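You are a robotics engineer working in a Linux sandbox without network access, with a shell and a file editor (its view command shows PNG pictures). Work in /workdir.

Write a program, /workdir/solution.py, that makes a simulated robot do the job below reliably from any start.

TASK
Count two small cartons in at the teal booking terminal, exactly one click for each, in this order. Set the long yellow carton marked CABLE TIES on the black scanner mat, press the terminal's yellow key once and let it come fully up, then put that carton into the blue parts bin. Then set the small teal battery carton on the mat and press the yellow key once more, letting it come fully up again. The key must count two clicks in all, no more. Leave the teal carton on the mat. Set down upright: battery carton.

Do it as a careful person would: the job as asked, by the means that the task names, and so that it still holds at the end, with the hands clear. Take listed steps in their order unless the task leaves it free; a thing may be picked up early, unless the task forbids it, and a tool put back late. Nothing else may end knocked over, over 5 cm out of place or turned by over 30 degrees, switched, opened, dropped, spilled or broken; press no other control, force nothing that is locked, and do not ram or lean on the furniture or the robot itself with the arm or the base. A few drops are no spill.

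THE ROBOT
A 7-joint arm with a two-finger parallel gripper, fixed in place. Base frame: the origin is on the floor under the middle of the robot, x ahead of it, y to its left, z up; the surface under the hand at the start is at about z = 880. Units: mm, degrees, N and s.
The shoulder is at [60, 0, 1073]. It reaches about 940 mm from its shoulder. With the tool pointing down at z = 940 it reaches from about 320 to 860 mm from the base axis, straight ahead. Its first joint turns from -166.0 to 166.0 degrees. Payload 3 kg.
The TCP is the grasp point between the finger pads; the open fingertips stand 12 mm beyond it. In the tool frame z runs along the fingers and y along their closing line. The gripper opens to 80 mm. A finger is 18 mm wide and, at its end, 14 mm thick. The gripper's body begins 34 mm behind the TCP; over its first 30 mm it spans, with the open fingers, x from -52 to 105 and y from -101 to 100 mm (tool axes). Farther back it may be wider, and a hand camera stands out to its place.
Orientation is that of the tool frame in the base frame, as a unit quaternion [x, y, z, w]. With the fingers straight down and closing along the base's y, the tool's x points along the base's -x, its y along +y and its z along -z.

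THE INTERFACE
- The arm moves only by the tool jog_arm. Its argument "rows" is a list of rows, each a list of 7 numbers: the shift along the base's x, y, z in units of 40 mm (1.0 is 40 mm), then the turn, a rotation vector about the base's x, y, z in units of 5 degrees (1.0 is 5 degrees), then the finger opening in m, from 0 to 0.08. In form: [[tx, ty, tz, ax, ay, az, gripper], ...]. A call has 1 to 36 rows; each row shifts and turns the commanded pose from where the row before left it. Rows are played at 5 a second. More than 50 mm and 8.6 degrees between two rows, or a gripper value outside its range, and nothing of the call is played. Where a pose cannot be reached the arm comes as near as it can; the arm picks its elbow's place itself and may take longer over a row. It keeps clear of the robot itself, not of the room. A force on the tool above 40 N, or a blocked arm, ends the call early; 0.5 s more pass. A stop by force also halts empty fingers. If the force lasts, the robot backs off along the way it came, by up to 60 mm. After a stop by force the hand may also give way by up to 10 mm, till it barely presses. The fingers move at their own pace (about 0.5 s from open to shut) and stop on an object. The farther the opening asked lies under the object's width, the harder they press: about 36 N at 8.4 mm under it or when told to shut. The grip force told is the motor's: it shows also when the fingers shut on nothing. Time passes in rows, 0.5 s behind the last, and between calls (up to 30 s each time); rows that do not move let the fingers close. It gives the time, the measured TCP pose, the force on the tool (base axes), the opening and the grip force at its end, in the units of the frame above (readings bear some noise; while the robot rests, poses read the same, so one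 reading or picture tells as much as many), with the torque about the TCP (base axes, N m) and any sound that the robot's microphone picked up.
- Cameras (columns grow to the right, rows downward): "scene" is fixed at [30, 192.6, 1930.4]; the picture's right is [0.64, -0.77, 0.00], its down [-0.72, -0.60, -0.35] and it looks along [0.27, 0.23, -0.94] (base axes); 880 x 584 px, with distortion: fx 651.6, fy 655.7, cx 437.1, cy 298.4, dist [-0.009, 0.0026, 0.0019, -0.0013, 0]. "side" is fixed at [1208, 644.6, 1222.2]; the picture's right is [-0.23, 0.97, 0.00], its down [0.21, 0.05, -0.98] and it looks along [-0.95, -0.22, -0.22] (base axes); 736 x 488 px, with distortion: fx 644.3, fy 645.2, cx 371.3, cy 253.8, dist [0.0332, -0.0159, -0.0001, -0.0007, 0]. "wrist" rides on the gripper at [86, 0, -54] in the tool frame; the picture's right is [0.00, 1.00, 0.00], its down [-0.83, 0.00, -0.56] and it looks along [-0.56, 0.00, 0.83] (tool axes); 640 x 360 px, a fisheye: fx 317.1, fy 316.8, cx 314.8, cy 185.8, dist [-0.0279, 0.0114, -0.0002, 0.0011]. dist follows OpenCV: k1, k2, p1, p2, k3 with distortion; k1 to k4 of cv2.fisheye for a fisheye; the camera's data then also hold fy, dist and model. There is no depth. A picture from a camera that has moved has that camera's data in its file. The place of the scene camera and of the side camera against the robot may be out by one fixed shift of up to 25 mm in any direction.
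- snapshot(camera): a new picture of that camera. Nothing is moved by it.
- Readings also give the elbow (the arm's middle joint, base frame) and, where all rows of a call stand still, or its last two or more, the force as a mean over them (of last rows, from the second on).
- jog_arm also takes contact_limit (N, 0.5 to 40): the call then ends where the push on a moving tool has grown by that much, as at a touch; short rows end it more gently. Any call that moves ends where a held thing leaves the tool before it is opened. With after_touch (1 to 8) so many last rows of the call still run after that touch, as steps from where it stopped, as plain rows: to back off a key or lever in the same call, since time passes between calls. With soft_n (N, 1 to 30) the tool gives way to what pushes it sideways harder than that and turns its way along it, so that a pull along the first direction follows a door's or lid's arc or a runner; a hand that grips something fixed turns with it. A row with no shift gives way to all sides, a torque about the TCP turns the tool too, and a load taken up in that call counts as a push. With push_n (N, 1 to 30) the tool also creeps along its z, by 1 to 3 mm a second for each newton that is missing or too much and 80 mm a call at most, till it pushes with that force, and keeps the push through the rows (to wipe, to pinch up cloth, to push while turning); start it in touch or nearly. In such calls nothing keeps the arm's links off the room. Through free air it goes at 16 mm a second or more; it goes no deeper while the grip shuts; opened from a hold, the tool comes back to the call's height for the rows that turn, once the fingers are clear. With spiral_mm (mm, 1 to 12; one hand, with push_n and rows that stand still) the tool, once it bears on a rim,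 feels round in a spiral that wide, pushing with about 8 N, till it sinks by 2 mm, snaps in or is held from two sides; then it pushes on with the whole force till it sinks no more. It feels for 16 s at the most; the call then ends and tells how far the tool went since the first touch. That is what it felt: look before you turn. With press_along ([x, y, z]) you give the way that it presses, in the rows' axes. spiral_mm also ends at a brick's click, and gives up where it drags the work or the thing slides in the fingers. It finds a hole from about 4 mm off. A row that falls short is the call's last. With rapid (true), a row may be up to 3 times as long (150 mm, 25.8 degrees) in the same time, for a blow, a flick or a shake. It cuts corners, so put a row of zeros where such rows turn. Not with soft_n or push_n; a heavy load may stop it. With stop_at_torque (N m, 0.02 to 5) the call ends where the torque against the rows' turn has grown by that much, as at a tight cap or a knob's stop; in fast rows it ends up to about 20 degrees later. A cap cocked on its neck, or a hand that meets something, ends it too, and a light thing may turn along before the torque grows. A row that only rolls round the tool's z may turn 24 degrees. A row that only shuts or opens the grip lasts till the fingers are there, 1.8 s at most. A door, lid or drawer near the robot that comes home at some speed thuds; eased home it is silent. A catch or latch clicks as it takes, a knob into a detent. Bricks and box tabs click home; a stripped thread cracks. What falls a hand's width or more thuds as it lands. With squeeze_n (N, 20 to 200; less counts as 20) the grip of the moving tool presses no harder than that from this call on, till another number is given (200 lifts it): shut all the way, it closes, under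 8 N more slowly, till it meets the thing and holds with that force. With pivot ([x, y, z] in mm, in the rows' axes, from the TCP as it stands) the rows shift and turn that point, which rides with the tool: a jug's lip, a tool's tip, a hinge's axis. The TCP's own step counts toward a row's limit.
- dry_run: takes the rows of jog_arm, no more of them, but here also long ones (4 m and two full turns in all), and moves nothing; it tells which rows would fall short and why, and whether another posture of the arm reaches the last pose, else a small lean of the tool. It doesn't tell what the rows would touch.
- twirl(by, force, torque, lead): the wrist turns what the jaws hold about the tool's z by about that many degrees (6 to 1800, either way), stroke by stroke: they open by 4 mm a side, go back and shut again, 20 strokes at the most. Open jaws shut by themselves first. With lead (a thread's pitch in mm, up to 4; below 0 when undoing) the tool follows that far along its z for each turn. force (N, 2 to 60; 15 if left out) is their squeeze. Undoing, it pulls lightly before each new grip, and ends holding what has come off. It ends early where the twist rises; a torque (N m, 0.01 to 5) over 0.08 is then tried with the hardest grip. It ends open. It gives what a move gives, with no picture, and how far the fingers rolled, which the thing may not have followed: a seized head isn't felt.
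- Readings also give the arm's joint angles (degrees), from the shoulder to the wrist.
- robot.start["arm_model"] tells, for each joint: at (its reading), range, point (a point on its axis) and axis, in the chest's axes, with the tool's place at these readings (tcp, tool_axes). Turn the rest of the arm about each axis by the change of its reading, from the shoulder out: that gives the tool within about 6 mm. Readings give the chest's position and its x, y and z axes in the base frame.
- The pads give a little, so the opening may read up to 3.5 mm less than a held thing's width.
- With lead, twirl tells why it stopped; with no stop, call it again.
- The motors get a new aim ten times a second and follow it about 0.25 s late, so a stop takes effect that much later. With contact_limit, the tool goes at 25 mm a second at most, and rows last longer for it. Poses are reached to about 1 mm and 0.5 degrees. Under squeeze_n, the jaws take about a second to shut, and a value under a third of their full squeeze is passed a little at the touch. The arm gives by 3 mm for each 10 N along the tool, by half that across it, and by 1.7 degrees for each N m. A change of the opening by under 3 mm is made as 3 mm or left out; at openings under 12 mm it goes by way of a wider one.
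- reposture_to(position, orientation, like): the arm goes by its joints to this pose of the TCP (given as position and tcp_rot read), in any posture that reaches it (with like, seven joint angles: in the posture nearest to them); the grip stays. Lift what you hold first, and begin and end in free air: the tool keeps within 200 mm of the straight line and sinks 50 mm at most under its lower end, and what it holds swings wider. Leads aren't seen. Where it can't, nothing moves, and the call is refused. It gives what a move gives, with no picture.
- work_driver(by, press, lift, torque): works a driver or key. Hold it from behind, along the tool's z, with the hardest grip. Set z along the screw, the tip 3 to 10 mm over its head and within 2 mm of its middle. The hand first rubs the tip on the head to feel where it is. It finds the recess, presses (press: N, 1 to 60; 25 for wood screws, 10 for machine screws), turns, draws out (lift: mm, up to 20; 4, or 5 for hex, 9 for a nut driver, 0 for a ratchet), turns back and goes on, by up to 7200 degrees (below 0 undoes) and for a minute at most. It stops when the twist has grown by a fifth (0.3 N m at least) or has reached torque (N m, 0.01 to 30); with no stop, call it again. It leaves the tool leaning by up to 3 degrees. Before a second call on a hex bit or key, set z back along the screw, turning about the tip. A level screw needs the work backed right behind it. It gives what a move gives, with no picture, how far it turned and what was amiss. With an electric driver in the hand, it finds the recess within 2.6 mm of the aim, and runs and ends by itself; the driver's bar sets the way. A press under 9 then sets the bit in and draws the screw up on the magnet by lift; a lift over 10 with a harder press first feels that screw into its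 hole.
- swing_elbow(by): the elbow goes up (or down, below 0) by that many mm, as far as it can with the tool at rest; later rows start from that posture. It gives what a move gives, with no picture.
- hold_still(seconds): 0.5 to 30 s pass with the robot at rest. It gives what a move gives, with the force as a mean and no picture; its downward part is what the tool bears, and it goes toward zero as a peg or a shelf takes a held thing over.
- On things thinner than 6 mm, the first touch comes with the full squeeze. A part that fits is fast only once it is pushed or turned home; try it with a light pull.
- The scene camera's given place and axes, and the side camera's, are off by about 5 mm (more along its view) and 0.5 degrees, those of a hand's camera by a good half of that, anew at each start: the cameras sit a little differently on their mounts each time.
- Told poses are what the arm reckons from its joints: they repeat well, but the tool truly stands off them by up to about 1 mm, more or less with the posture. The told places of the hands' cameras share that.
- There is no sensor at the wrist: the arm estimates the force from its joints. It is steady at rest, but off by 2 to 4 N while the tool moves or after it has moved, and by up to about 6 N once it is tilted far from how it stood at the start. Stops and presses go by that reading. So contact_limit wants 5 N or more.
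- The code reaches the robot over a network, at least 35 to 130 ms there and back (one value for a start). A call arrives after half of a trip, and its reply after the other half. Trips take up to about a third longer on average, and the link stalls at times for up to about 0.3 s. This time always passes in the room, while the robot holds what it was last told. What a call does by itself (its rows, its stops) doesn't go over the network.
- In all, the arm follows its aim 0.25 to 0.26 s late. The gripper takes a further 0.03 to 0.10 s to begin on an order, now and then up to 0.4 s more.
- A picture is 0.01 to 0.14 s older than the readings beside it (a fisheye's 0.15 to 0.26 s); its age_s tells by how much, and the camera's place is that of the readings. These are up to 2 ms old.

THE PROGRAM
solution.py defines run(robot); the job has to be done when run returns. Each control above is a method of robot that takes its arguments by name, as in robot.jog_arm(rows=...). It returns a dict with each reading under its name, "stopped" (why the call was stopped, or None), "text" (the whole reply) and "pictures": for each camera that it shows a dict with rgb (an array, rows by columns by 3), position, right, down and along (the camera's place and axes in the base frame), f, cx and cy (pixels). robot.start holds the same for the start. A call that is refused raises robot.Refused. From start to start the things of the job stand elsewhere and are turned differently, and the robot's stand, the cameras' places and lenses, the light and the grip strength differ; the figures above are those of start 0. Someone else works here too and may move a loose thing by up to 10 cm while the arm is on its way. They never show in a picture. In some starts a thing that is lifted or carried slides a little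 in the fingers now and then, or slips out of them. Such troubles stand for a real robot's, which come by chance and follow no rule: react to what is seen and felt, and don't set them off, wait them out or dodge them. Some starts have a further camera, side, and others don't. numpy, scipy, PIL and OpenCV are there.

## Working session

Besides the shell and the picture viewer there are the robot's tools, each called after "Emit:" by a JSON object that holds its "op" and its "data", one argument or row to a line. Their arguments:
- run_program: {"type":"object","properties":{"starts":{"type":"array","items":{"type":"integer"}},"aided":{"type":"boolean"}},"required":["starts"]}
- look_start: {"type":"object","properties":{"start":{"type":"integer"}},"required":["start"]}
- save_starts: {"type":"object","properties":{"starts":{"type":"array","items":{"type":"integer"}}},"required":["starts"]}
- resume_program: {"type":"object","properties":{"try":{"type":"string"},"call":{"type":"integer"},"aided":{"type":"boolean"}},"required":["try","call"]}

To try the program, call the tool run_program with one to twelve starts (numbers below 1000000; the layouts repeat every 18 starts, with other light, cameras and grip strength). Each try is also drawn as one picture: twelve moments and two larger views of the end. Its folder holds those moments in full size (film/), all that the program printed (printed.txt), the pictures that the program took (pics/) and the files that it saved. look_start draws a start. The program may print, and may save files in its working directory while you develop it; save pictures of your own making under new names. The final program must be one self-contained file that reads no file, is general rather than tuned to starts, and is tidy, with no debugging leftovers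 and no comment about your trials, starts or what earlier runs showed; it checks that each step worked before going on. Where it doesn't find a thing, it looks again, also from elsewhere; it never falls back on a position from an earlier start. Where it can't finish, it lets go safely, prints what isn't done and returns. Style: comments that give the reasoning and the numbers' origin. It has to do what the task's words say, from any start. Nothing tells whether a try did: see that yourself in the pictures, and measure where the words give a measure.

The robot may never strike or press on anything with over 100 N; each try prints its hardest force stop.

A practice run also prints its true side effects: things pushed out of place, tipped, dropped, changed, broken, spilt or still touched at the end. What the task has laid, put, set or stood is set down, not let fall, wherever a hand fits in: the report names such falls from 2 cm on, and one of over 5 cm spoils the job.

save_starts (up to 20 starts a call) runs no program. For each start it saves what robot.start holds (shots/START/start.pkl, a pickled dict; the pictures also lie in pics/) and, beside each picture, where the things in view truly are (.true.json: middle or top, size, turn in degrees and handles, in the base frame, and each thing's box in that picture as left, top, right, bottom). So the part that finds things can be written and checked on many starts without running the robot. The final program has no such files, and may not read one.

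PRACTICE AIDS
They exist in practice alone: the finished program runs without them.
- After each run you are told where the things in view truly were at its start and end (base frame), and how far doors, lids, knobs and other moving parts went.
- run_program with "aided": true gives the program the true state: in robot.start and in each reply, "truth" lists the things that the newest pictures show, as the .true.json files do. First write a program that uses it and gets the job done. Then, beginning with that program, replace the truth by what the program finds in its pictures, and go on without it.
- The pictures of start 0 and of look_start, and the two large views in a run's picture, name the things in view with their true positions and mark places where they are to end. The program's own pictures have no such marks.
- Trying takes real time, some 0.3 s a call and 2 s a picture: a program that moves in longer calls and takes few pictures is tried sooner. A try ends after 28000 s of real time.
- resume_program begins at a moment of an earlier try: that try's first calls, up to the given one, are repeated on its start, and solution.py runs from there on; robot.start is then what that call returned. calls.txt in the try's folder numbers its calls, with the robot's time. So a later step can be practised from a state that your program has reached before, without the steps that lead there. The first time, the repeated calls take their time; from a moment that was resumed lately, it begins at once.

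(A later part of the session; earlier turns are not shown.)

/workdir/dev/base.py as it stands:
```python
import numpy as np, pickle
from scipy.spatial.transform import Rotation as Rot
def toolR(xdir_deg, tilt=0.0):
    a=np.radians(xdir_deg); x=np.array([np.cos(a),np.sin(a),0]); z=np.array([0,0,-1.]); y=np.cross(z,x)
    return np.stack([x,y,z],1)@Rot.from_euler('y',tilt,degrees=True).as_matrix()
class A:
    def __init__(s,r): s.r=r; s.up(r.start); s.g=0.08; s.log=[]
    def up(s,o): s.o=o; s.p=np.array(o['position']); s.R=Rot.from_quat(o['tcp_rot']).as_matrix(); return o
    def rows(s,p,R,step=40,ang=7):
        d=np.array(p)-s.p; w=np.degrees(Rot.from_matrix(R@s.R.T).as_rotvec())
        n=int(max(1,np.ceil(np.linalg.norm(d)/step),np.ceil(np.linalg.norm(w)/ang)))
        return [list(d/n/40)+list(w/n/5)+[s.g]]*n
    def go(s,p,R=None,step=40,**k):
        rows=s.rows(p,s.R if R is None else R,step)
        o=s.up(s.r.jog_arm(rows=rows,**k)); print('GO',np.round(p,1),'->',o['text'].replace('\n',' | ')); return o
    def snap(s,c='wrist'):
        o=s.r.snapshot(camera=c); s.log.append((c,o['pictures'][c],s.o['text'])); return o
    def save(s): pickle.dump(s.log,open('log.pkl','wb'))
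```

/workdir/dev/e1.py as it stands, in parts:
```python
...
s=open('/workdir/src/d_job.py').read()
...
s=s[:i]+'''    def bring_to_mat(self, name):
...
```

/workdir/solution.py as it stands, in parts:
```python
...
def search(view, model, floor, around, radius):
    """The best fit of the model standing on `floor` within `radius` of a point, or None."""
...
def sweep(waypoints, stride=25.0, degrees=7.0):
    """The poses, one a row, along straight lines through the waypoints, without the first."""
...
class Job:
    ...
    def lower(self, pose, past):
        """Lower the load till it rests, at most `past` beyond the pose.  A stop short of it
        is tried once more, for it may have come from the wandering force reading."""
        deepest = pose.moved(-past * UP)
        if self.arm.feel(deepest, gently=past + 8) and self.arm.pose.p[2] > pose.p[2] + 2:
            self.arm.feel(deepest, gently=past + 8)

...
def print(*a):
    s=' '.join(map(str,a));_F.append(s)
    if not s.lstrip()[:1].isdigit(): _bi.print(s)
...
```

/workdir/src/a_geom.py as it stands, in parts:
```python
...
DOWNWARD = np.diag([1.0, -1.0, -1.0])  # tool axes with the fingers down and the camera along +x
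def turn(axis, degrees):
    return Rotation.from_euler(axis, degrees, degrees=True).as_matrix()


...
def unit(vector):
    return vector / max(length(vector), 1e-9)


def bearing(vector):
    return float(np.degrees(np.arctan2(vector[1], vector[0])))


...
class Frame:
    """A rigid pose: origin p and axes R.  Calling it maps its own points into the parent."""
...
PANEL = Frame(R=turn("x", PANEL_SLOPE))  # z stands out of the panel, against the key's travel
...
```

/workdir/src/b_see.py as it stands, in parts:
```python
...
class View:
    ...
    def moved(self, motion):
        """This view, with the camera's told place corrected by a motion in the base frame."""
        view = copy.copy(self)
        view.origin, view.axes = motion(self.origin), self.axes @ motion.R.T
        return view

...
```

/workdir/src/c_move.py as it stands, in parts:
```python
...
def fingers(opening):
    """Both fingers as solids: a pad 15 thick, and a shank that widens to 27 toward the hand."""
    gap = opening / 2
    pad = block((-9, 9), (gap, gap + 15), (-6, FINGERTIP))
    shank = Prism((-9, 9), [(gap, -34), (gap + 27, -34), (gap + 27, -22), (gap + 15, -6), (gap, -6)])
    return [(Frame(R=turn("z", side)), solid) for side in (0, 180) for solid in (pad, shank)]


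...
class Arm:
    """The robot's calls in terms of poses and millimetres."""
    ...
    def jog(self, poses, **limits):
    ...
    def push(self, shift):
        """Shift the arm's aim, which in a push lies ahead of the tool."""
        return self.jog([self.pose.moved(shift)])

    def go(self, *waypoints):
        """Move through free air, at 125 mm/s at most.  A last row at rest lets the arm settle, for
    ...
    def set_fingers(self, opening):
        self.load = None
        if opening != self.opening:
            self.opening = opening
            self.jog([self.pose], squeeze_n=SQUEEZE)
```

```bash
cd /workdir/runs && awk '$1>=54 && $1<=70' 019_start123/dev.txt | cut -c1-140; tail -28 019_start123/calls.txt | tr '\n' ';'; echo; for d in 016_* 017_* 018_* 019_*; do f=$d/dev.txt; [ -f $f ] || f=$d/printed.txt; grep " click" $f | grep jog | sed -E 's/.*-> \[[^,]*,[^,]*, ([0-9.]*)\].*/\1/' | tr '\n' ' '; echo -n "| "; done
```

```text
  55.0 jog n4  -> [702.1, -90.0, 958.2] err0.6 F[-0.1, -1.3, -0.3] w0.0 g13.7 q[-13, 18, 5, 120, 4, 22, -12]  
  55.8 jog n1  -> [702.0, -90.2, 958.4] err0.8 F[0.0, -1.3, -0.3] w0.0 g14.1 q[-13, 18, 5, 120, 4, 22, -12]  
  56.5 jog n1  -> [702.1, -90.0, 957.4] err0.5 F[-2.0, -0.8, -0.8] w0.0 g14.0 q[-13, 18, 5, 120, 4, 22, -12]  
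  57.3 jog n1  -> [702.1, -90.0, 956.9] err0.2 F[-1.3, -0.2, -0.1] w0.0 g14.4 q[-13, 18, 5, 120, 4, 22, -12]  
  58.1 jog n1  -> [702.0, -90.0, 956.4] err0.3 F[-1.5, 0.2, -0.4] w0.0 g14.1 q[-13, 18, 5, 120, 4, 22, -12]  
  58.9 jog n1  -> [703.7, -89.7, 955.5] err1.6 F[-1.5, -0.9, -0.3] w0.0 g14.7 q[-13, 18, 5, 120, 4, 22, -12]  
  59.6 jog n1  -> [703.5, -89.7, 955.5] err0.7 F[-1.5, -0.8, -0.4] w0.0 g14.3 q[-13, 18, 5, 120, 4, 22, -12]  
  60.4 jog n1  -> [703.4, -89.7, 954.4] err0.6 F[-0.9, -1.8, -0.4] w0.0 g14.3 q[-13, 18, 5, 120, 4, 22, -12]  
  61.3 jog n1  -> [703.5, -89.8, 953.8] err0.2 F[-2.0, -2.0, -0.1] w0.0 g14.8 q[-13, 18, 5, 120, 4, 22, -12]  
  62.1 jog n1  -> [703.4, -89.8, 953.9] err0.7 F[-2.2, -2.0, -0.5] w0.0 g14.4 q[-13, 18, 5, 120, 4, 22, -12]  
  62.8 jog n1  -> [703.5, -89.8, 953.5] err0.2 F[-1.5, -2.5, 0.1] w0.0 g14.1 q[-13, 18, 5, 120, 4, 22, -12]  
  63.6 jog n1  -> [703.7, -90.0, 952.9] err0.2 F[-1.8, -2.1, 0.6] w0.0 g15.0 q[-13, 18, 5, 120, 4, 22, -12]  
  64.4 jog n1  -> [703.8, -90.0, 952.4] err0.1 F[-1.8, -2.1, 0.9] w0.0 g14.2 q[-13, 18, 5, 120, 4, 22, -12]  
  65.1 jog n1  -> [703.8, -90.0, 952.1] err0.3 F[-1.5, -2.0, 1.2] w0.0 g14.0 q[-13, 18, 5, 120, 4, 21, -12]  
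  65.9 jog n1  -> [704.4, -89.8, 950.9] err0.8 F[-4.0, -2.0, 2.1] w0.0 g14.1 q[-13, 19, 5, 120, 4, 22, -12] click 
  66.7 jog n1  -> [704.4, -89.8, 950.9] err0.3 F[-3.9, -2.0, 2.0] w0.0 g13.8 q[-13, 19, 5, 120, 4, 22, -12]  
  67.4 jog n1  -> [704.4, -89.8, 950.9] err0.3 F[-3.7, -2.0, 2.1] w0.0 g14.6 q[-13, 19, 5, 120, 4, 22, -12]  
  68.2 jog n1  -> [704.4, -89.8, 950.9] err0.3 F[-3.9, -2.0, 2.1] w0.0 g14.4 q[-13, 19, 5, 120, 4, 22, -12]  
  69.0 jog n1  -> [704.4, -89.8, 950.9] err0.3 F[-6.2, -1.6, 4.4] w0.0 g14.1 q[-13, 19, 5, 120, 4, 22, -12]  
  69.7 jog n1  -> [704.4, -89.8, 950.9] err0.3 F[-5.8, -1.8, 4.2] w0.0 g14.4 q[-13, 19, 5, 120, 4, 22, -12]  
168 187.9 s dry_run;169 190.2 s jog_arm;170 190.3 s snapshot;171 193.5 s jog_arm;172 193.6 s dry_run;173 196.5 s jog_arm;174 196.6 s snapshot;175 197.0 s snapshot;176 197.1 s dry_run;177 198.4 s jog_arm;178 199.2 s jog_arm;179 200.0 s jog_arm;180 200.7 s jog_arm;181 201.5 s jog_arm;182 202.3 s jog_arm;183 203.0 s jog_arm;184 203.8 s jog_arm;185 204.6 s jog_arm;186 205.3 s jog_arm;187 206.1 s jog_arm;188 206.9 s jog_arm;189 207.6 s jog_arm;190 208.4 s jog_arm;191 209.2 s jog_arm;192 210.5 s jog_arm;193 210.6 s dry_run;194 214.0 s jog_arm;195 214.0 s snapshot;
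950.6 950.7 | 951.6 951.7 | 949.5 950.0 | 950.0 950.3 | 949.8 950.3 | 950.4 950.5 | 950.3 950.1 | 950.0 950.6 | 951.4 951.1 | 950.9 950.8 | 950.7 | 949.2 949.6 | 951.0 | 951.1 950.9 | 952.6 952.7 | 950.0 949.9 | 950.6 950.9 | 950.7 951.3 | 950.9 952.4 952.0 | 950.8 | 
```

```bash
cd /workdir && cat src/a_geom.py src/b_see.py src/c_move.py > /tmp/base.py && cat > /tmp/common.py <<'E'

def key(o):
    return [t['now'] for t in o.get('truth',[]) if 'key' in t['name']][0]
def setup(robot):
    t=[t for t in robot.snapshot(camera='wrist')['truth'] if 'key' in t['name']][0]
    out=-unit(np.array(t['axis']));K=np.array(t['handles'][0]);R=turn('z',bearing(-out)-90)@PANEL.R
    def pose(swing,lean,roll,tip):
        A=R@Rotation.from_euler('ZYX',(swing-90,lean,roll),degrees=True).as_matrix()@DOWNWARD
        q=Frame(K-A@np.array(tip),A)
        pts=np.vstack([q(f(s.corners)) for f,s in fingers(0)])
        return q.moved(-out*((pts-K)@out).min())
    return out,R,pose
def tag(r): return 'C'*str(r.get('heard')).count('click')+('!!' if r['stopped'] else '')
E
cat /tmp/base.py /tmp/common.py - > solution.py <<'E'
def run(robot):
    arm=Arm(robot); arm.opening=0; out,R,pose=setup(robot); rng=np.random.default_rng(1)
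    for label,op,p in (('flat',0,pose(0,0,0,(0,0,12))),('off',0,pose(0,0,0,(2.5,0,12))),('one',0,pose(0,0,0,(0,7,12))),('open30',30,pose(0,0,0,(0,22,12))),('lean12',0,pose(0,12,0,(4,0,12))),
                    ('lean-12',0,pose(0,-12,0,(-4,0,12))),('swing45',0,pose(45,0,0,(0,0,12))),('roll10',0,pose(0,0,10,(0,-6,12))),('l8r8',0,pose(0,8,8,(3,-5,12)))):
        arm.go(arm.pose.moved(15*out)); arm.set_fingers(op)
        for rep in range(3):
            q=p.moved(R@np.append(rng.uniform(-2,2,2),0))
            arm.go(q.moved(12*out),q.moved(2*out)); log=[]
            for goal in (0.8,1.9):
                for i in range(25):
                    r=arm.push(-.4*out)
                    if tag(r): log.append(f'<{key(r)}{tag(r)}>')
                    if key(r)>goal: break
                for i in range(14):
                    r=robot.hold_still(seconds=.5);log.append(f"{key(r)*10:.0f}{tag(r)}")
                log.append('|')
            r=arm.jog([q.moved(12*out)])
            print(label,' '.join(log),tag(r))
E
```

```text
(no output)
```

Emit:
{"op": "resume_program", "data": {
  "try": "019_start123",
  "call": 176,
  "aided": true
}}

```text
start 123: the program ran to its end; ended at 1331 s after 1166 calls; force stops 0; side effects: none; picture: runs/020_start123/film.png
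truly, at the start (base frame, mm): cable tie box middle [459.0, -88.0, 900.0], turned -138.0 degrees; scanner mat top [628.0, -320.0, 884.0], turned -90.0 degrees; booking terminal scan key middle [710.0, -90.0, 938.0], slid to -0.0 (shut 0.0, open 3.0); parts bin middle [590.0, -600.0, 920.0], turned 90.0 degrees; battery box middle [339.0, -153.0, 907.0], turned 58.0 degrees; marker pen middle [388.0, -530.0, 889.0], turned -20.0 degrees
truly, at the end (base frame, mm): cable tie box middle [578.0, -600.0, 933.0], turned 180.0 degrees; scanner mat top [628.0, -320.0, 884.0], turned -90.0 degrees; booking terminal scan key middle [710.0, -90.0, 938.0], slid to -0.0 (shut 0.0, open 3.0); parts bin middle [590.0, -600.0, 920.0], turned 90.0 degrees; battery box middle [580.0, -321.0, 911.0], turned -30.0 degrees; booking terminal mode dial middle [712.0, 10.0, 947.0], turned to 0.0 degrees (shut 0.0, open 100.0); booking terminal power switch middle [717.0, 100.0, 955.0], turned to 50.0 degrees (shut 0.0, open 50.0); tagged direct box middle [428.0, 100.0, 905.0], turned -90.0 degrees
truly, parts that move: booking terminal scan key slides from 0 (shut) to 3 (open) mm: -0 at the start, -0 to 3 on the way, -0 at the end; booking terminal mode dial turns from 0 (shut) to 100 (open) degrees: 0 at the start, 0 to 0 on the way, 0 at the end; booking terminal power switch turns from 0 (shut) to 50 (open) degrees: 50 at the start, 50 to 50 on the way, 50 at the end
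.8C> 23 23 23 23 23 23 23 23 23 23 23 23 23 23 | 
flat 11 11 11 11 11 11 11 11 11 11 11 11 11 11 | <2.0C> 20 20 20 20 20 20 20 20 20 20 20 20 20 20 | 
off <1.1C> 12 12 12 12 12 12 12 12 12 12 12 12 12 12 | 20 20 20 20 20 20 20 20 20 20 20 20 20 20 | 
off 10 10 10 10 10 10 10 10 10 10 10 10 10 10 | <1.9C> 22 22 22 22 22 22 22 22 22 22 22 22 22 22 | 
off 11 10 10 10 10 10 10 10 10 10 10 10 10 10 | <2.0C> 20 20 20 20 20 20 20 20 20 20 20 20 20 20 | 
one 11 11 11 11 11 11 11 11 11 11 11 11 11 11 | <2.0C> 20 20 20 20 20 20 20 20 20 20 20 20 20 20 | 
one 10 10 10 10 10 10 10 10 10 10 10 10 10 10 | <1.7C> 24 24 24 24 24 24 24 24 24 24 24 24 24 24 | 
one 8 8 8 8 8 8 8 8 8 8 8 8 8 8 | <1.5C> 22 22 22 22 22 22 22 22 22 22 22 22 22 22 | 
open30 11 11 11 11 11 11 11 11 11 11 11 11 11 11 | <2.0C> 20 20 20 20 20 20 20 20 20 20 20 20 20 20 | 
open30 12 12 12 12 12 12 12 12 12 12 12 12 12 12 | <1.9C> 26 26 26 26 26 26 26 26 26 26 26 26 26 26 | 
open30 8 8 8 8 8 8 8 8 8 8 8 8 8 8 | <1.8C> 21 21 21 22 22 22 21 21 21 21 21 21 21 21 | 
lean12 9 9 9 9 9 9 9 9 9 9 9 9 9 9 | <1.9C> 23 23 23 23 23 23 23 23 23 23 23 23 23 23 | 
lean12 10 10 10 10 10 10 10 10 10 10 10 10 10 10 | <1.7C> 26 26 26 26 26 26 26 26 26 26 26 26 26 26 | 
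lean12 10 10 10 10 10 10 10 10 10 10 10 10 10 10 | <1.9C> 28 28 28 28 28 28 28 28 28 28 28 28 28 28 | 
lean-12 9 9 9 9 9 9 9 9 9 9 9 9 9 9 | <1.4C> 25 25 25 25 25 25 25 25 25 25 25 25 25 25 | 
lean-12 10 10 10 10 10 10 10 10 10 10 10 10 10 10 | <1.9C> 21 21 21 21 21 21 21 21 21 21 21 21 21 21 | 
lean-12 <1.6C> 15 15 15 15 15 15 15 15 15 15 15 15 15 15 | 22 22 22 22 22 22 22 22 22 22 22 22 22 22 | 
swing45 12 11 11 11 11 11 11 11 11 11 11 11 11 11 | <2.0C> 21 21 21 21 21 21 21 21 20 20 20 20 20 20 | 
swing45 13 13 13 13 13 13 13 13 13 13 13 13 13 13 | <2.1C> 22 22 22 22 22 22 22 22 22 22 22 22 22 22 | 
swing45 8 8 8 8 8 8 8 8 8 8 8 8 8 8 | <2.1C> 21 21 21 21 21 21 21 21 21 21 21 21 21 21 | 
roll10 11 11 11 11 11 11 11 11 11 11 11 11 11 11 | <1.8C> 21 21 21 21 21 21 21 21 21 21 21 21 21 21 | 
roll10 10 10 10 10 10 10 10 10 10 10 10 10 10 10 | <1.8C> 23 24 24 24 24 24 24 24 24 24 24 24 24 24 | 
roll10 11 11 11 11 11 11 11 11 11 11 11 11 11 11 | <1.9C> 22 22 22 22 22 22 22 22 22 22 22 22 22 22 | 
l8r8 <1.6C> 9 9 9 9 9 9 9 9 9 9 9 9 9 9 | <1.8C> 22 22 22 22 22 22 22 22 22 22 22 22 22 22 | 
l8r8 8 8 8 8 8 8 8 8 8 8 8 8 8 8 | <1.7C> 24 25 25 25 25 25 25 25 25 25 25 25 25 25 | 
l8r8 6 7 7 7 7 7 7 7 7 7 7 7 7 7 | <2.3C> 24 24 24 24 24 24 24 24 24 24 24 24 24 24 |
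```

```bash
cd /workdir && cat /tmp/base.py /tmp/common.py - > solution.py <<'E'
def run(robot):
    import re
    arm=Arm(robot); arm.opening=0; out,R,pose=setup(robot); rng=np.random.default_rng(1)
    p=pose(0,0,0,(0,0,12))
    for stride in (0.8,1.1,1.5):
        log=[];ks=[];F=[]
        for rep in range(130):
            if rep%10==0: p=pose(rng.choice([0,0,20,-20]),rng.choice([0,0,6,12]),0,(0,0,12)); arm.go(p.moved(14*out))
            q=p.moved(R@np.append(rng.uniform(-2,2,2),rng.uniform(-1.5,1.5)))
            a=q.moved(4*out)
            r=arm.jog([q.moved(10*out),a,a]+sweep([a,q.moved(-7*out)],stride=stride)); s=tag(r);ks.append(key(r))
            if r['stopped']: F.append(re.search(r'limit at (\d+)',r['stopped'])[1])
            r=arm.jog([arm.pose.moved(16*out)])
            log.append(s+tag(r).lower())
        print(stride,dict(collections.Counter(log)),sorted(collections.Counter(ks).items()),F)
E
```

```text
(no output)
```

Emit:
{"op": "resume_program", "data": {
  "try": "019_start123",
  "call": 176,
  "aided": true
}}

```text
start 123: the program ran to its end; ended at 1844 s after 820 calls; force stops 21, the hardest at 40 N; side effects: none; picture: runs/021_start123/film.png
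truly, at the start (base frame, mm): cable tie box middle [459.0, -88.0, 900.0], turned -138.0 degrees; scanner mat top [628.0, -320.0, 884.0], turned -90.0 degrees; booking terminal scan key middle [710.0, -90.0, 938.0], slid to -0.0 (shut 0.0, open 3.0); parts bin middle [590.0, -600.0, 920.0], turned 90.0 degrees; battery box middle [339.0, -153.0, 907.0], turned 58.0 degrees; marker pen middle [388.0, -530.0, 889.0], turned -20.0 degrees
truly, at the end (base frame, mm): cable tie box middle [578.0, -600.0, 933.0], turned 180.0 degrees; scanner mat top [628.0, -320.0, 884.0], turned -90.0 degrees; booking terminal scan key middle [710.0, -90.0, 938.0], slid to -0.0 (shut 0.0, open 3.0); parts bin middle [590.0, -600.0, 920.0], turned 90.0 degrees; battery box middle [580.0, -321.0, 911.0], turned -30.0 degrees; booking terminal mode dial middle [712.0, 10.0, 947.0], turned to 0.0 degrees (shut 0.0, open 100.0); booking terminal power switch middle [717.0, 100.0, 955.0], turned to 50.0 degrees (shut 0.0, open 50.0); tagged direct box middle [428.0, 100.0, 905.0], turned -90.0 degrees
truly, parts that move: booking terminal scan key slides from 0 (shut) to 3 (open) mm: -0 at the start, -0 to 3 on the way, -0 at the end; booking terminal mode dial turns from 0 (shut) to 100 (open) degrees: 0 at the start, 0 to 0 on the way, 0 at the end; booking terminal power switch turns from 0 (shut) to 50 (open) degrees: 50 at the start, 50 to 50 on the way, 50 at the end
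0.8 {'C': 124, 'C!!': 5, 'C!!c': 1} [(1.0, 1), (2.0, 1), (2.1, 1), (2.2, 2), (2.4, 1), (3.0, 124)] ['40', '40', '40', '40', '40', '40']
1.1 {'C': 123, 'C!!': 6, 'CC!!': 1} [(2.1, 1), (2.3, 2), (2.4, 2), (2.6, 1), (2.8, 1), (3.0, 123)] ['40', '40', '40', '40', '40', '40', '40']
1.5 {'C': 122, 'C!!': 7, 'CC!!': 1} [(1.9, 1), (2.0, 2), (2.1, 1), (2.3, 1), (2.4, 1), (2.5, 1), (3.0, 123)] ['40', '40', '40', '40', '40', '40', '40', '40']
```

```bash
cd /workdir && ls && ls src dev && wc -l src/* && cat src/d_job.py
```

```text
dev
pics
runs
shots
solution.py
src
start0
v
dev:
base.py
build.sh
cam.py
col.py
dg.py
e1.py
e2.py
ed.py
fake.py
far.py
fk.py
g1.py
g2.py
g3.py
lg.py
mont.py
ov.py
pairs.py
plan.py
show.py
sum.sh
sw.py
t8.py
tb.py
tb2.py
tp.py

src:
a_geom.py
b_see.py
c_move.py
d_job.py
z_dev.py
  241 src/a_geom.py
  272 src/b_see.py
  274 src/c_move.py
  623 src/d_job.py
   64 src/z_dev.py
 1474 total


# ---------------------------------------------------------------------------------------------
# Where a carton can be gripped and put
# ---------------------------------------------------------------------------------------------

# A straight approach from `hover` to `pose`, and poses that have to be in reach after it.
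Approach = collections.namedtuple("Approach", "hover pose opening onward", defaults=[()])


def clear_above(pose, carton):
    """The pose, raised if need be till the fingertips are 20 over the carton."""
    return pose.moved(max(carton.corners()[:, 2].max() + FINGERTIP + 20 - pose.p[2], 0) * UP)


def grips(model, leans, shifts, depths):
    """(cost, the tool's pose in the carton's frame).  Best is upright, over the middle and deep.
    A shift of 1 is a grip 25 from the end on the camera's side."""
    for lean, shift, depth in itertools.product(leans, np.array(shifts) * (model.size[0] / 2 - 25), depths):
        yield 0.5 * abs(lean) + 0.5 * abs(shift) + 100 / depth, hand_pose((shift, 0, -depth), 0, lean)


def grip_approaches(carton, choices):
    """(cost, approach) for each (cost, grip, onward poses), from either end of the carton.  The
    fingers open 15 a side for the cameras' errors; in a tight place 9 will do."""
    for (cost, grip, onward), end, play in itertools.product(choices, (0, 180), (15, 9)):
        pose = carton.frame @ Frame(R=turn("z", end)) @ grip
        hover = clear_above(pose, carton)
        yield (cost + 2 * (15 - play) + 0.1 * abs(twist(pose)),
               Approach(hover, pose, min(carton.model.size[1] + 2 * play, WIDEST), [hover, *onward]))


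def mat_spots(mat, load):
    """(cost, approach) for putting the load on the mat, 25 or more from its edges.  The front half
    keeps the wrist from under the scanner's head, and a camera facing the robot suits the next grip."""
    farthest = MAT_HALF - 25 - length(load.model.size[:2]) / 2
    for x, y, yaw in itertools.product((0, -30, 30, -60, 60), (-50, -62, -farthest, 0), range(0, 360, 15)):
        pose = mat.frame @ Frame((x, y, load.model.height), turn("z", yaw)) @ load.frame.inverse()
        yield (0.2 * abs(x) + 0.5 * abs(y + 50) + 0.15 * abs(twist(pose)),
               Approach(pose.moved(32 * UP), pose, min(load.model.size[1] + 20, WIDEST)))


def bin_spots(bin_, load):
    """(cost, approach) for putting the load in the bin, lengthwise: only so do the fingers fit
    beside it, and they open by just 3 a side.  Far from the robot it helps to turn it a little
    and to keep to the near end; if the hand still does not fit, it stops up to 12 short."""
    to_robot = bin_.frame.inverse()(SHOULDER)
    near_end, near_side = np.sign(to_robot[1]), np.sign(to_robot[0])
    facing = np.sign(load.frame.R[0, 0])  # which end of the carton is on the camera's side
    for askew, shift, across, short in itertools.product(
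            (0, 7, 14), (0, 10, 20, 30, 40), (0, 2.5), (0, 4, 8, 12)):
        yaw = 90 * near_end * facing - askew * near_end * near_side
        top = BIN_CONTENTS + short + load.model.height
        pose = Frame((0, 0, top), bin_.frame.R @ turn("z", yaw)) @ load.frame.inverse()
        pose.p[:2] = bin_.frame((-across * near_side, shift * near_end, 0))[:2]
        # Hovering, the carton's foot is 10 over the rim.
        hover = pose.moved((bin_.frame.p[2] + 10 + load.model.height - top) * UP)
        yield (0.6 * askew + 0.15 * shift + across + 3 * short,
               Approach(hover, pose, load.model.size[1] + 6))


def lies_within(carton, frame, half_x, half_y):
    return (np.abs(frame.inverse()(carton.corners())[:, :2]) < (half_x, half_y)).all()


# ---------------------------------------------------------------------------------------------
# The job
# ---------------------------------------------------------------------------------------------

IN_GRIP = (0, 2, 4)  # how a carton can move between the pads: along them, and swinging
SEEN = 0.52  # a score from which a fit is believed: a thing wholly out of view gets 0.4
TRIES = 8
# The key clicks after 1.8 of its 3 mm.  A step and the follow-through press it well down, yet
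# not onto its stop, off which it can bounce and count again.
KEY_STEP, FOLLOW_THROUGH = 0.6, 0.3
HARDEST_PRESS = 28  # N; no control takes over 25
LABELS = {"ties": "the CABLE TIES carton", "cells": "the battery carton", "mat": "the scanner mat",
          "terminal": "the booking terminal", "bin": "the parts bin"}


class Job:
    def __init__(self, robot):
        self.arm, self.room = Arm(robot), Room()
        self.things = self.room.things
        self.scene_error = Frame()  # corrects the scene camera's told place, in the base frame
        self.mount = Frame()  # corrects the hand camera's, in the tool frame
        self.held = None  # the name of the carton that was last gripped
        self.counted = set()  # the cartons for which the key has clicked
        self.station = 0.0  # the bearing of the work from the robot

    # -- Moving ---------------------------------------------------------------------------------

    def hand_opening(self):
        return self.arm.width if self.arm.load else max(self.arm.width, self.arm.opening)

    def route(self, goal, then=()):
        """The shortest clear way to the goal from which the arm also reaches `then`, or None."""
        start, opening, load = self.arm.pose, self.hand_opening(), self.arm.load
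        at_ends = self.room.clearance([start, goal], opening, load)  # no way is clearer than its ends

        @functools.lru_cache(maxsize=None)
        def judge_leg(begin, end):
            poses = sweep([begin, end], stride=12) or [end]
            if max(map(overreach, poses)) > overreach(start) + 1:
                return np.inf
            gap = self.room.clearance(poses, opening, load)
            return 5 * tightness(gap, min(8, at_ends - 1.5), min(22, at_ends))

        def judge(waypoints):
            cost = max(judge_leg(*waypoints[:2]), judge_leg(*waypoints[2:]))  # many ways share these
            return cost if cost == np.inf else max(cost, judge_leg(*waypoints[1:3]))

        for _, waypoints in itertools.islice(ranked(detours(start, goal), judge), 3):
            if self.arm.can_follow(waypoints[1:] + list(then)):
                return waypoints[1:]
        return None

    def choose(self, options, judge, purpose):
        """The best approach that the arm can get to, and the way to its hover pose."""
        for _, approach in itertools.islice(ranked(options, judge), 15):
            way = self.route(approach.hover, [approach.pose, *approach.onward])
            if way:
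                return approach, way
        raise Hindered(f"no clear way {purpose}")

    def judge_approach(self, approach, load=None, least=4, ample=11):
        if overreach(approach.hover) or overreach(approach.pose):
            return np.inf
        gap = self.room.clearance([approach.pose], approach.opening, load, touching_down=True)
        if gap >= least:
            poses = sweep([approach.pose, approach.hover], stride=15) or [approach.pose]
            gap = min(gap, self.room.clearance(poses, approach.opening, load, touching_down=True))
        return tightness(gap, least, ample)

    def turning_cost(self, pose):
        return 0.1 * abs(hand_angles(pose)[0] - hand_angles(self.arm.pose)[0])

    def stand_back(self, swing=0.0):
        """Go where the camera overlooks the bench: 380 from the shoulder, which is well short of
        the scanner, and 320 over the bench."""
        place = SHOULDER + turn("z", self.station + swing) @ (380, 0, BENCH + 320 - SHOULDER[2])
        goal = hand_pose(place, inward(place), 5)
        if "mat" in self.things:
            way = self.route(goal)
        else:  # with the scanner's place unknown, the hand first draws straight in
            here = self.arm.pose
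            pull = max(length((here.p - SHOULDER)[:2]) - 380, 0)
            way = [here.moved(pull * turn("z", inward(here.p))[:, 0]), goal]
        if not way:
            raise Hindered("no clear way back from the bench")
        self.arm.go(*way)
        self.arm.raise_elbow()

    # -- Looking --------------------------------------------------------------------------------

    def scene_view(self):
        return View(self.arm.picture("scene")).moved(self.scene_error)

    def hand_view(self, at_carton=False):
        """The fingers may hide a part of anything, except of a carton that is between them."""
        pose = self.arm.pose
        view = View(self.arm.picture("wrist")).moved(pose @ self.mount @ pose.inverse())
        return view if at_carton else self.past_hand(view)

    def past_hand(self, view):
        pose, load = self.arm.pose, self.arm.load
        view = view.without([(pose @ frame, solid) for frame, solid in fingers(round(self.arm.width))])
        return view.without([(pose @ load.frame, load.model.shape)], border=8) if load else view

    def surface(self, place):
        """The height of what a carton would stand on there, the bin aside."""
        mat = self.things.get("mat")
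        on_mat = mat and (np.abs(mat.frame.inverse()(place)[:2]) < MAT_HALF).all()
        return BENCH + (MAT_THICKNESS if on_mat else 0)

    def find(self, view, name, around=SHOULDER, radius=1100):
        """The thing as the view shows it within the radius, or None."""
        lookalike = self.things.get(LOOKALIKE.get(name))
        if lookalike:
            view = view.without([(lookalike.frame, lookalike.model.shape)])
        floor = self.surface(around) if name in LOOKALIKE else BENCH
        fits = [search(view, model, floor, around, radius) for model in MODELS[name]]
        # A carton is taken to have fallen over only if that fits clearly better.
        best = max(filter(None, fits), default=None,
                   key=lambda fit: fit.score + 0.08 * (fit.model is MODELS[name][0]))
        if best and name in LOOKALIKE and (rise := self.surface(best.middle()) - floor):
            best = refine(view, Thing(best.model, best.frame.moved(rise * UP)))
        return best if best and best.score > SEEN else None

    def survey(self):
        """Find everything, and the errors of both cameras by what is fixed: mat and terminal."""
        scene = View(self.arm.picture("scene"))
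        rough = {name: self.find(scene, name) for name in ("mat", "terminal")}
        places = [thing.middle() for thing in rough.values() if thing] or [self.arm.pose.p]
        self.station = bearing(np.mean(places, axis=0) - SHOULDER)
        self.mount, found, sightings = Frame(), {}, []
        for swing in (0, 30, -30, 60, -60):
            self.stand_back(swing)
            sightings.append((self.arm.pose, self.hand_view()))
            found = {name: found.get(name) or self.find(sightings[-1][1], name) for name in rough}
            if all(found.values()):
                break
        else:
            raise GiveUp("not found: " + ", ".join(LABELS[name] for name in found if not found[name]))
        self.things.update(found)
        # The mat is square; the scanner's post stands on the side to which the panel rises.
        mat, terminal = found["mat"], found["terminal"]
        quarters = round((bearing(terminal.frame.R[:, 0]) - bearing(mat.frame.R[:, 0])) / 90)
        mat.frame = mat.frame @ Frame(R=turn("z", 90 * quarters))
        # Two more sights of the mat, from either side and from as far as shows all of it.
        for swing in (55, -55):
            self.go_to_look(mat.frame((0, -50, 0)), inward(mat.frame.p) + swing, 330)
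            sightings.append((self.arm.pose, self.hand_view()))
        self.mount = calibrate(sightings, [mat, terminal])
        # The scene camera may be out by 25 and 5 more; a greater difference is a false fit.
        errors = [found[name].frame.p - rough[name].frame.p for name in rough if rough[name]]
        errors = [error for error in errors if length(error) < 50]
        self.scene_error = Frame(np.mean(errors, axis=0) if errors else (0, 0, 0))
        views = [view.moved(pose @ self.mount @ pose.inverse()) for pose, view in sightings[-3:]]
        for name in ("bin", "ties", "cells", "device"):
            for view in [scene.moved(self.scene_error)] + views:
                known, fit = self.things.get(name), self.find(view, name)
                if fit and (not known or fit.score > known.score):
                    self.things[name] = fit
                if fit and fit.score > 0.8:
                    break
        if "bin" not in self.things:
            self.look_around("bin")
        return True

    def glance(self, *names):
        """See in the scene picture whether loose things have been moved.  The arm may hide one,
        so only a full sight of it elsewhere counts, and by more than that camera can be out."""
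        view = self.scene_view()
        for name in filter(self.things.get, names):
            known = self.things[name]
            fit = self.find(view, name, known.middle(), 130)
            if fit and fit.model is known.model and fit.score > 0.75 and length(fit.middle() - known.middle()) > 18:
                self.things[name] = fit

    def go_to_look(self, target, heading, distance):
        """Point the hand camera at the target, from about that heading and that far."""
        options = []
        for swing, lean, farther in itertools.product((0, 25, -25, 60, -60), (0, 12, 24, 36), (0, 35, 70, 120)):
            pose = viewpoint(target, heading + swing, lean, distance + farther)
            options.append((0.3 * abs(swing) + 0.5 * lean + 0.2 * farther, Approach(pose, pose, 0)))

        def judge(look):
            if overreach(look.pose):
                return np.inf
            return tightness(self.room.clearance([look.pose], self.hand_opening(), self.arm.load), 12, 25)

        self.arm.go(*self.choose(options, judge, "to look from")[1])
        self.arm.raise_elbow()

    def look_around(self, name):
        """Seek a thing that is not where it was: from here, then from further places."""
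        last = self.things.get(name)
        for swing in (None, 0, 30, -30, 60, -60):
            if swing is not None:
                self.stand_back(swing)
            for view in (self.hand_view(), self.scene_view()):
                fit = last and self.find(view, name, last.middle(), 160) or self.find(view, name)
                if fit:
                    self.things[name] = fit
                    return
        raise GiveUp(f"{LABELS[name]} is not to be found")

    def inspect(self, name, heading=None, distance=180):
        """Measure a thing from close by.  From 180 a whole carton fills a third of the picture."""
< truncated lines 320-369 >
...], load), lambda spot: self.judge_bin_spot(spot, load))

    def judge_bin_spot(self, spot, load):
        return self.judge_approach(spot, load, least=1, ample=5)

    def bin_grips(self, model):
        """The best few (cost, grip, onward poses) with which the carton can go into the bin.  Only
        the fingers' thin ends fit in there, so they are shallow; a far bin also calls for a lean."""
        best_spot = functools.lru_cache(None)(lambda grip: self.best_bin_spot(Thing(model, grip.inverse())))
        options = grips(model, range(0, 41, 5), (0, 0.5, 1), (5, 3))
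        best = list(itertools.islice(ranked(options, lambda grip: best_spot(grip)[0]), 4))
        return [(cost - best[0][0], grip, best_spot(grip)[1][:2]) for cost, grip in best]

    def plan_grip(self, name, for_bin):
        """The best grip on the carton as it stands.  If none of those for the bin can be had, a
        plain one serves to set the carton on the mat more handily.  At 16 deep the pads lie
        wholly on the card."""
        carton = self.things[name]
        plain = grips(carton.model, range(-30, 31, 10), (0, 0.5, -0.5, 1, -1), (16, 10, 5))
        choices = [(200 + cost, grip, ()) for cost, grip in plain]
        if for_bin:
            choices += self.bin_grips(carton.model)
        options = [(cost + self.turning_cost(approach.pose), approach)
                   for cost, approach in grip_approaches(carton, choices)]
        return self.choose(options, self.judge_approach, f"to grip {LABELS[name]}")

    def pick(self, name, for_bin):
        arm = self.arm
        arm.set_fingers(WIDEST)
        if name not in self.things:
            self.look_around(name)
        lengthwise = [self.things[name].frame @ hand_pose((0, 0, 0), end) for end in (0, 180)]
        handier = min(lengthwise, key=lambda pose: abs(twist(pose) + 15))
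        self.inspect(name, hand_angles(handier)[0])
        approach, way = self.plan_grip(name, for_bin)
        arm.opening = approach.opening
        arm.go(*way)
        carton = self.confirm(name, self.hand_view())
        # From this near the place is better known; the correction is within the fingers' play.
        correction = carton.frame @ self.things[name].frame.inverse()
        approach = approach._replace(hover=correction @ approach.hover, pose=correction @ approach.pose)
        self.things[name] = carton
        try:
            if arm.feel(approach.pose):
                raise Hindered(f"the fingers touched something beside {LABELS[name]}")
            arm.set_fingers(0)
            if abs(arm.width - carton.model.size[1]) > 5:
                raise Hindered(f"the fingers closed to {arm.width:.0f} mm on {LABELS[name]}")
        except Hindered:
            arm.set_fingers(approach.opening)
            arm.go(approach.hover)
            raise
        self.take_over(name)
        arm.go(arm.pose.moved(32 * UP))

    def take_over(self, name):
        """Note how the gripped carton sits in the hand.  The fingers have squared and centred it
        and it still stands, so only its place along the pads is left for the picture to tell."""
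        carton, pose = self.things.pop(name), self.arm.pose
        seen = pose.inverse() @ carton.frame
        across = np.array([0, np.sign(seen.R[1, 1]), 0])
        up = unit(seen.R[:, 2] * (1, 0, 1))
        grip = Frame(seen.p * (1, 0, 1), np.column_stack([np.cross(across, up), across, up]))
        fit = refine(self.hand_view(at_carton=True), Thing(carton.model, pose @ grip), (0,), 12)
        if fit.score > SEEN:
            grip = pose.inverse() @ fit.frame
        self.held, self.arm.load = name, Thing(carton.model, grip)

    def plan_put(self, in_bin):
        load = self.arm.load
        if in_bin:
            return self.choose(bin_spots(self.things["bin"], load),
                               lambda spot: self.judge_bin_spot(spot, load), "into the bin")
        next_grips = self.bin_grips(load.model) if self.held == "ties" else None

        def judge(spot):
            """There has to be room to rise after letting go, and for the carton's next grip."""
            carton = Thing(load.model, spot.pose @ load.frame)
            cost = self.judge_approach(spot._replace(hover=clear_above(spot.hover, carton)), load)
            if next_grips and cost < np.inf:
                cost += min(cheapest(grip_approaches(carton, next_grips), self.judge_approach)[0], 100)
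            return cost

        return self.choose(mat_spots(self.things["mat"], load), judge, "onto the mat")

    def put(self, in_bin):
        arm = self.arm
        self.glance("ties", "cells", "bin")
        spot, way = self.plan_put(in_bin)
        arm.go(*way)
        view = self.hand_view(at_carton=True)
        changed = self.check_load(view)
        if in_bin:
            self.check_bin(self.past_hand(view))
        if changed or in_bin:
            spot, way = self.plan_put(in_bin)
            arm.go(*way)
        self.lower(spot.pose, past=3 if in_bin else 6)
        if arm.pose.p[2] - spot.pose.p[2] > 12:
            arm.go(spot.hover)
            self.check_load(self.hand_view(at_carton=True))
            raise Hindered("the carton met something on its way down")
        self.let_go(spot.opening, spot.hover.p[2])

    def lower(self, pose, past):
        """Lower the load till it rests, at most `past` beyond the pose.  A stop short of it
        is tried once more, for it may have come from the wandering force reading."""
        deepest = pose.moved(-past * UP)
        if self.arm.feel(deepest, gently=past + 8) and self.arm.pose.p[2] > pose.p[2] + 2:
            self.arm.feel(deepest, gently=past + 8)

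    def let_go(self, opening, height):
        """Open, and rise straight to the height or on till the fingers are clear of the carton."""
        arm = self.arm
        carton = self.things[self.held] = Thing(arm.load.model, arm.pose @ arm.load.frame)
        arm.set_fingers(opening)
        arm.go(clear_above(arm.pose.moved((height - arm.pose.p[2]) * UP), carton))

    def after_slip(self):
        """Open and rise, clear of a carton that may stand between the fingers or under them."""
        arm = self.arm
        model = MODELS[self.held][0]
        place = np.append(arm.pose.p[:2], self.surface(arm.pose.p) + model.height)
        arm.set_fingers(model.size[1] + 6)
        rise = max(place[2] + FINGERTIP + 35 - arm.pose.p[2], 0)
        if rise:
            arm.feel(arm.pose.moved(rise * UP))
        self.things[self.held] = Thing(model, Frame(place, arm.pose.R @ DOWNWARD))

    def on_mat(self, name):
        """Whether the carton, as last seen, is wholly on the mat, and upright if it has to be."""
        carton = self.things[name]
        return (lies_within(carton, self.things["mat"].frame, MAT_HALF - 10, MAT_HALF - 10)
                and (name == "ties" or carton.model is CELLS[0]))

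    def in_bin(self):
        """Look into the bin along its length, and tell whether the long carton lies in it."""
        self.things.pop("ties", None)
        bin_ = self.things["bin"].frame
        near_end = np.sign(bin_.inverse()(SHOULDER)[1]) * bin_.R[:, 1]
        self.go_to_look(bin_.p, bearing(near_end), 240)
        view = self.hand_view()
        fits = [search(view, model, floor, bin_.p, 70) for model in TIES[:2] for floor in (BIN_CONTENTS, bin_.p[2])]
        best = max(filter(None, fits), key=lambda fit: fit.score, default=None)
        if best and best.score > 0.4:
            self.things["ties"] = best
            return best.middle()[2] < bin_.p[2] and lies_within(best, bin_, 62, 88)
        return False

    def bring_to_mat(self, name):
        """One try at setting the carton on the mat; tell whether it is seen to stand there."""
        if not self.arm.load:
            self.pick(name, for_bin=False)
        self.put(in_bin=False)
        self.inspect(name)
        return self.on_mat(name)

    def bring_to_bin(self):
        """One try at setting the long carton in the bin; tell whether it is seen to lie there.
        Each try begins with an empty hand, for a held carton hides much of the bin."""
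        if self.arm.load:
            self.bring_to_mat("ties")
        self.inspect("bin", distance=240)
        carton = self.things.get("ties")
        if not carton or length((carton.frame.p - self.things["bin"].frame.p)[:2]) < 100:
            if self.in_bin():  # it has slipped in
                return True
        self.pick("ties", for_bin=True)
        self.put(in_bin=True)
        return self.in_bin()

    # -- The key --------------------------------------------------------------------------------

    def plan_press(self):
        """Shut fingertips on the key's cap, along its travel; leaning outward if it is far."""
        panel = self.things["terminal"].frame @ PANEL
        outward = turn("z", inward(panel.p))[:, 1]
        options = []
        for swing, lean in itertools.product((0, 20, -20, 40, -40), (0, 6, 12, 18, 24)):
            axes = Rotation.from_rotvec(lean * outward, degrees=True).as_matrix()
            pose = Frame(panel.p, axes @ panel.R @ turn("z", swing - 90) @ DOWNWARD).backed(FINGERTIP)
            options.append((0.3 * abs(swing) + lean, Approach(pose.moved(65 * panel.R[:, 2]), pose, 0)))

        def judge(press):
            if overreach(press.pose.moved(-10 * panel.R[:, 2])):
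                return np.inf
            return self.judge_approach(press._replace(pose=press.pose.moved(14 * panel.R[:, 2])), least=3, ample=6)

        return self.choose(options, judge, "to the key")

    def measure_key(self, view):
        """Correct the terminal's place by its outline, then by the middle of the key's own cap."""
        terminal = refine(view, self.things["terminal"], slack=14)
        panel = terminal.frame @ PANEL
        grid = np.array([(x, y, 0.0) for x in range(-30, 31) for y in range(-30, 31)])
        cap = grid[sample(view.mask("key"), view.project(panel(grid))) > 0.5]
        if terminal.score < 0.45 or not 350 < len(cap) < 1000:  # the cap is 26 x 24
            raise Hindered("the yellow key cannot be made out")
        self.things["terminal"] = Thing(TERMINAL, terminal.frame.moved(panel.R @ cap.mean(axis=0)))

    def press_key(self, name):
        """Press the key in steps, listening after each.  Steps that go one way only cannot make it
        count twice, and the push stays at what the key needs."""
        arm = self.arm
        hover, (press, _) = arm.pose, self.plan_press()
        out = self.things["terminal"].frame.R @ PANEL.R[:, 2]
        arm.go(press.pose.moved(5 * out))  # the cap's height is known to better than that
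        idle = arm.force @ out
        # The way is twice those 5, the key's 3, and 9 that the arm gives under the hardest push.
        for _ in range(int((2 * 5 + 3 + 9) / KEY_STEP)):
            if "click" in str(arm.push(-KEY_STEP * out).get("heard")):
                self.counted.add(name)
            if name in self.counted or arm.force @ out - idle > HARDEST_PRESS:
                break
        # Friction in the joints swallows some steps, so the follow-through goes by the measured way.
        clicked_at = arm.pose.p
        for _ in range(5 * (name in self.counted)):
            arm.push(-KEY_STEP / 2 * out)
            if (clicked_at - arm.pose.p) @ out > FOLLOW_THROUGH:
                break
        arm.go(arm.pose.moved(25 * out), hover)

    def book(self, name):
        """One try at counting the carton in; tell whether the key has clicked for it."""
        if name not in self.counted:
            if (self.arm.load or not self.on_mat(name)) and not self.bring_to_mat(name):
                return False
            self.arm.set_fingers(0)
            self.arm.go(*self.plan_press()[1])
            self.glance(name)  # from here the arm hides little of the mat
            if self.on_mat(name):
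                self.measure_key(self.hand_view())
                self.press_key(name)
        return name in self.counted

    # -- All in order ---------------------------------------------------------------------------

    def finish(self):
        """Take the hand clear, and see from there that the battery carton still stands right."""
        if not self.arm.load:
            self.stand_back()
            fit = self.find(self.hand_view(), "cells", self.things["cells"].middle(), 130)
            self.things["cells"] = fit or self.things["cells"]
            if fit and self.on_mat("cells"):
                return True
            self.inspect("cells")
            if self.on_mat("cells"):
                self.stand_back()
                return True
        self.bring_to_mat("cells")
        return False

    def steps(self):
        return [("find the things", self.survey),
                ("set the CABLE TIES carton on the mat", lambda: self.bring_to_mat("ties")),
                ("count the CABLE TIES carton in", lambda: self.book("ties")),
                ("put the CABLE TIES carton into the bin", self.bring_to_bin),
                ("set the battery carton on the mat", lambda: self.bring_to_mat("cells")),
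                ("count the battery carton in", lambda: self.book("cells")),
                ("take the hand clear", self.finish)]

    def persist(self, task, step):
        """Try a step till it tells that it has worked."""
        slipped = False
        for _ in range(TRIES):
            try:
                if slipped:
                    slipped = False
                    self.after_slip()
                if step():
                    return
                print(f"Still to do: {task}.")
            except Slipped:
                print(f"The fingers have lost {LABELS[self.held]}.")
                slipped = True
            except Hindered as trouble:
                print(f"Hindered: {trouble}.")
        raise GiveUp(f"{TRIES} tries have failed")

    def withdraw(self):
        """Set down whatever is held, on the mat or else straight below, and take the hand clear."""
        def set_down_here():
            drop = self.arm.pose(self.arm.load.corners())[:, 2].min() - BENCH
            self.lower(self.arm.pose.moved(-drop * UP), past=6)
            self.let_go(min(self.arm.width + 20, WIDEST), self.arm.pose.p[2])

        for loaded, move in ((True, lambda: self.put(in_bin=False)), (True, set_down_here),
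                             (False, self.stand_back)):
            with contextlib.suppress(Hindered, Slipped, self.arm.robot.Refused):
                if loaded == bool(self.arm.load):
                    move()


def run(robot):
    job = Job(robot)
    steps = job.steps()
    for number, (task, step) in enumerate(steps):
        try:
            job.persist(task, step)
        except (GiveUp, robot.Refused) as trouble:
            job.withdraw()
            print(f"Given up: {trouble}.  Not done: {'; '.join(task for task, _ in steps[number:])}.")
            return
    print("Both cartons are counted in.")
```

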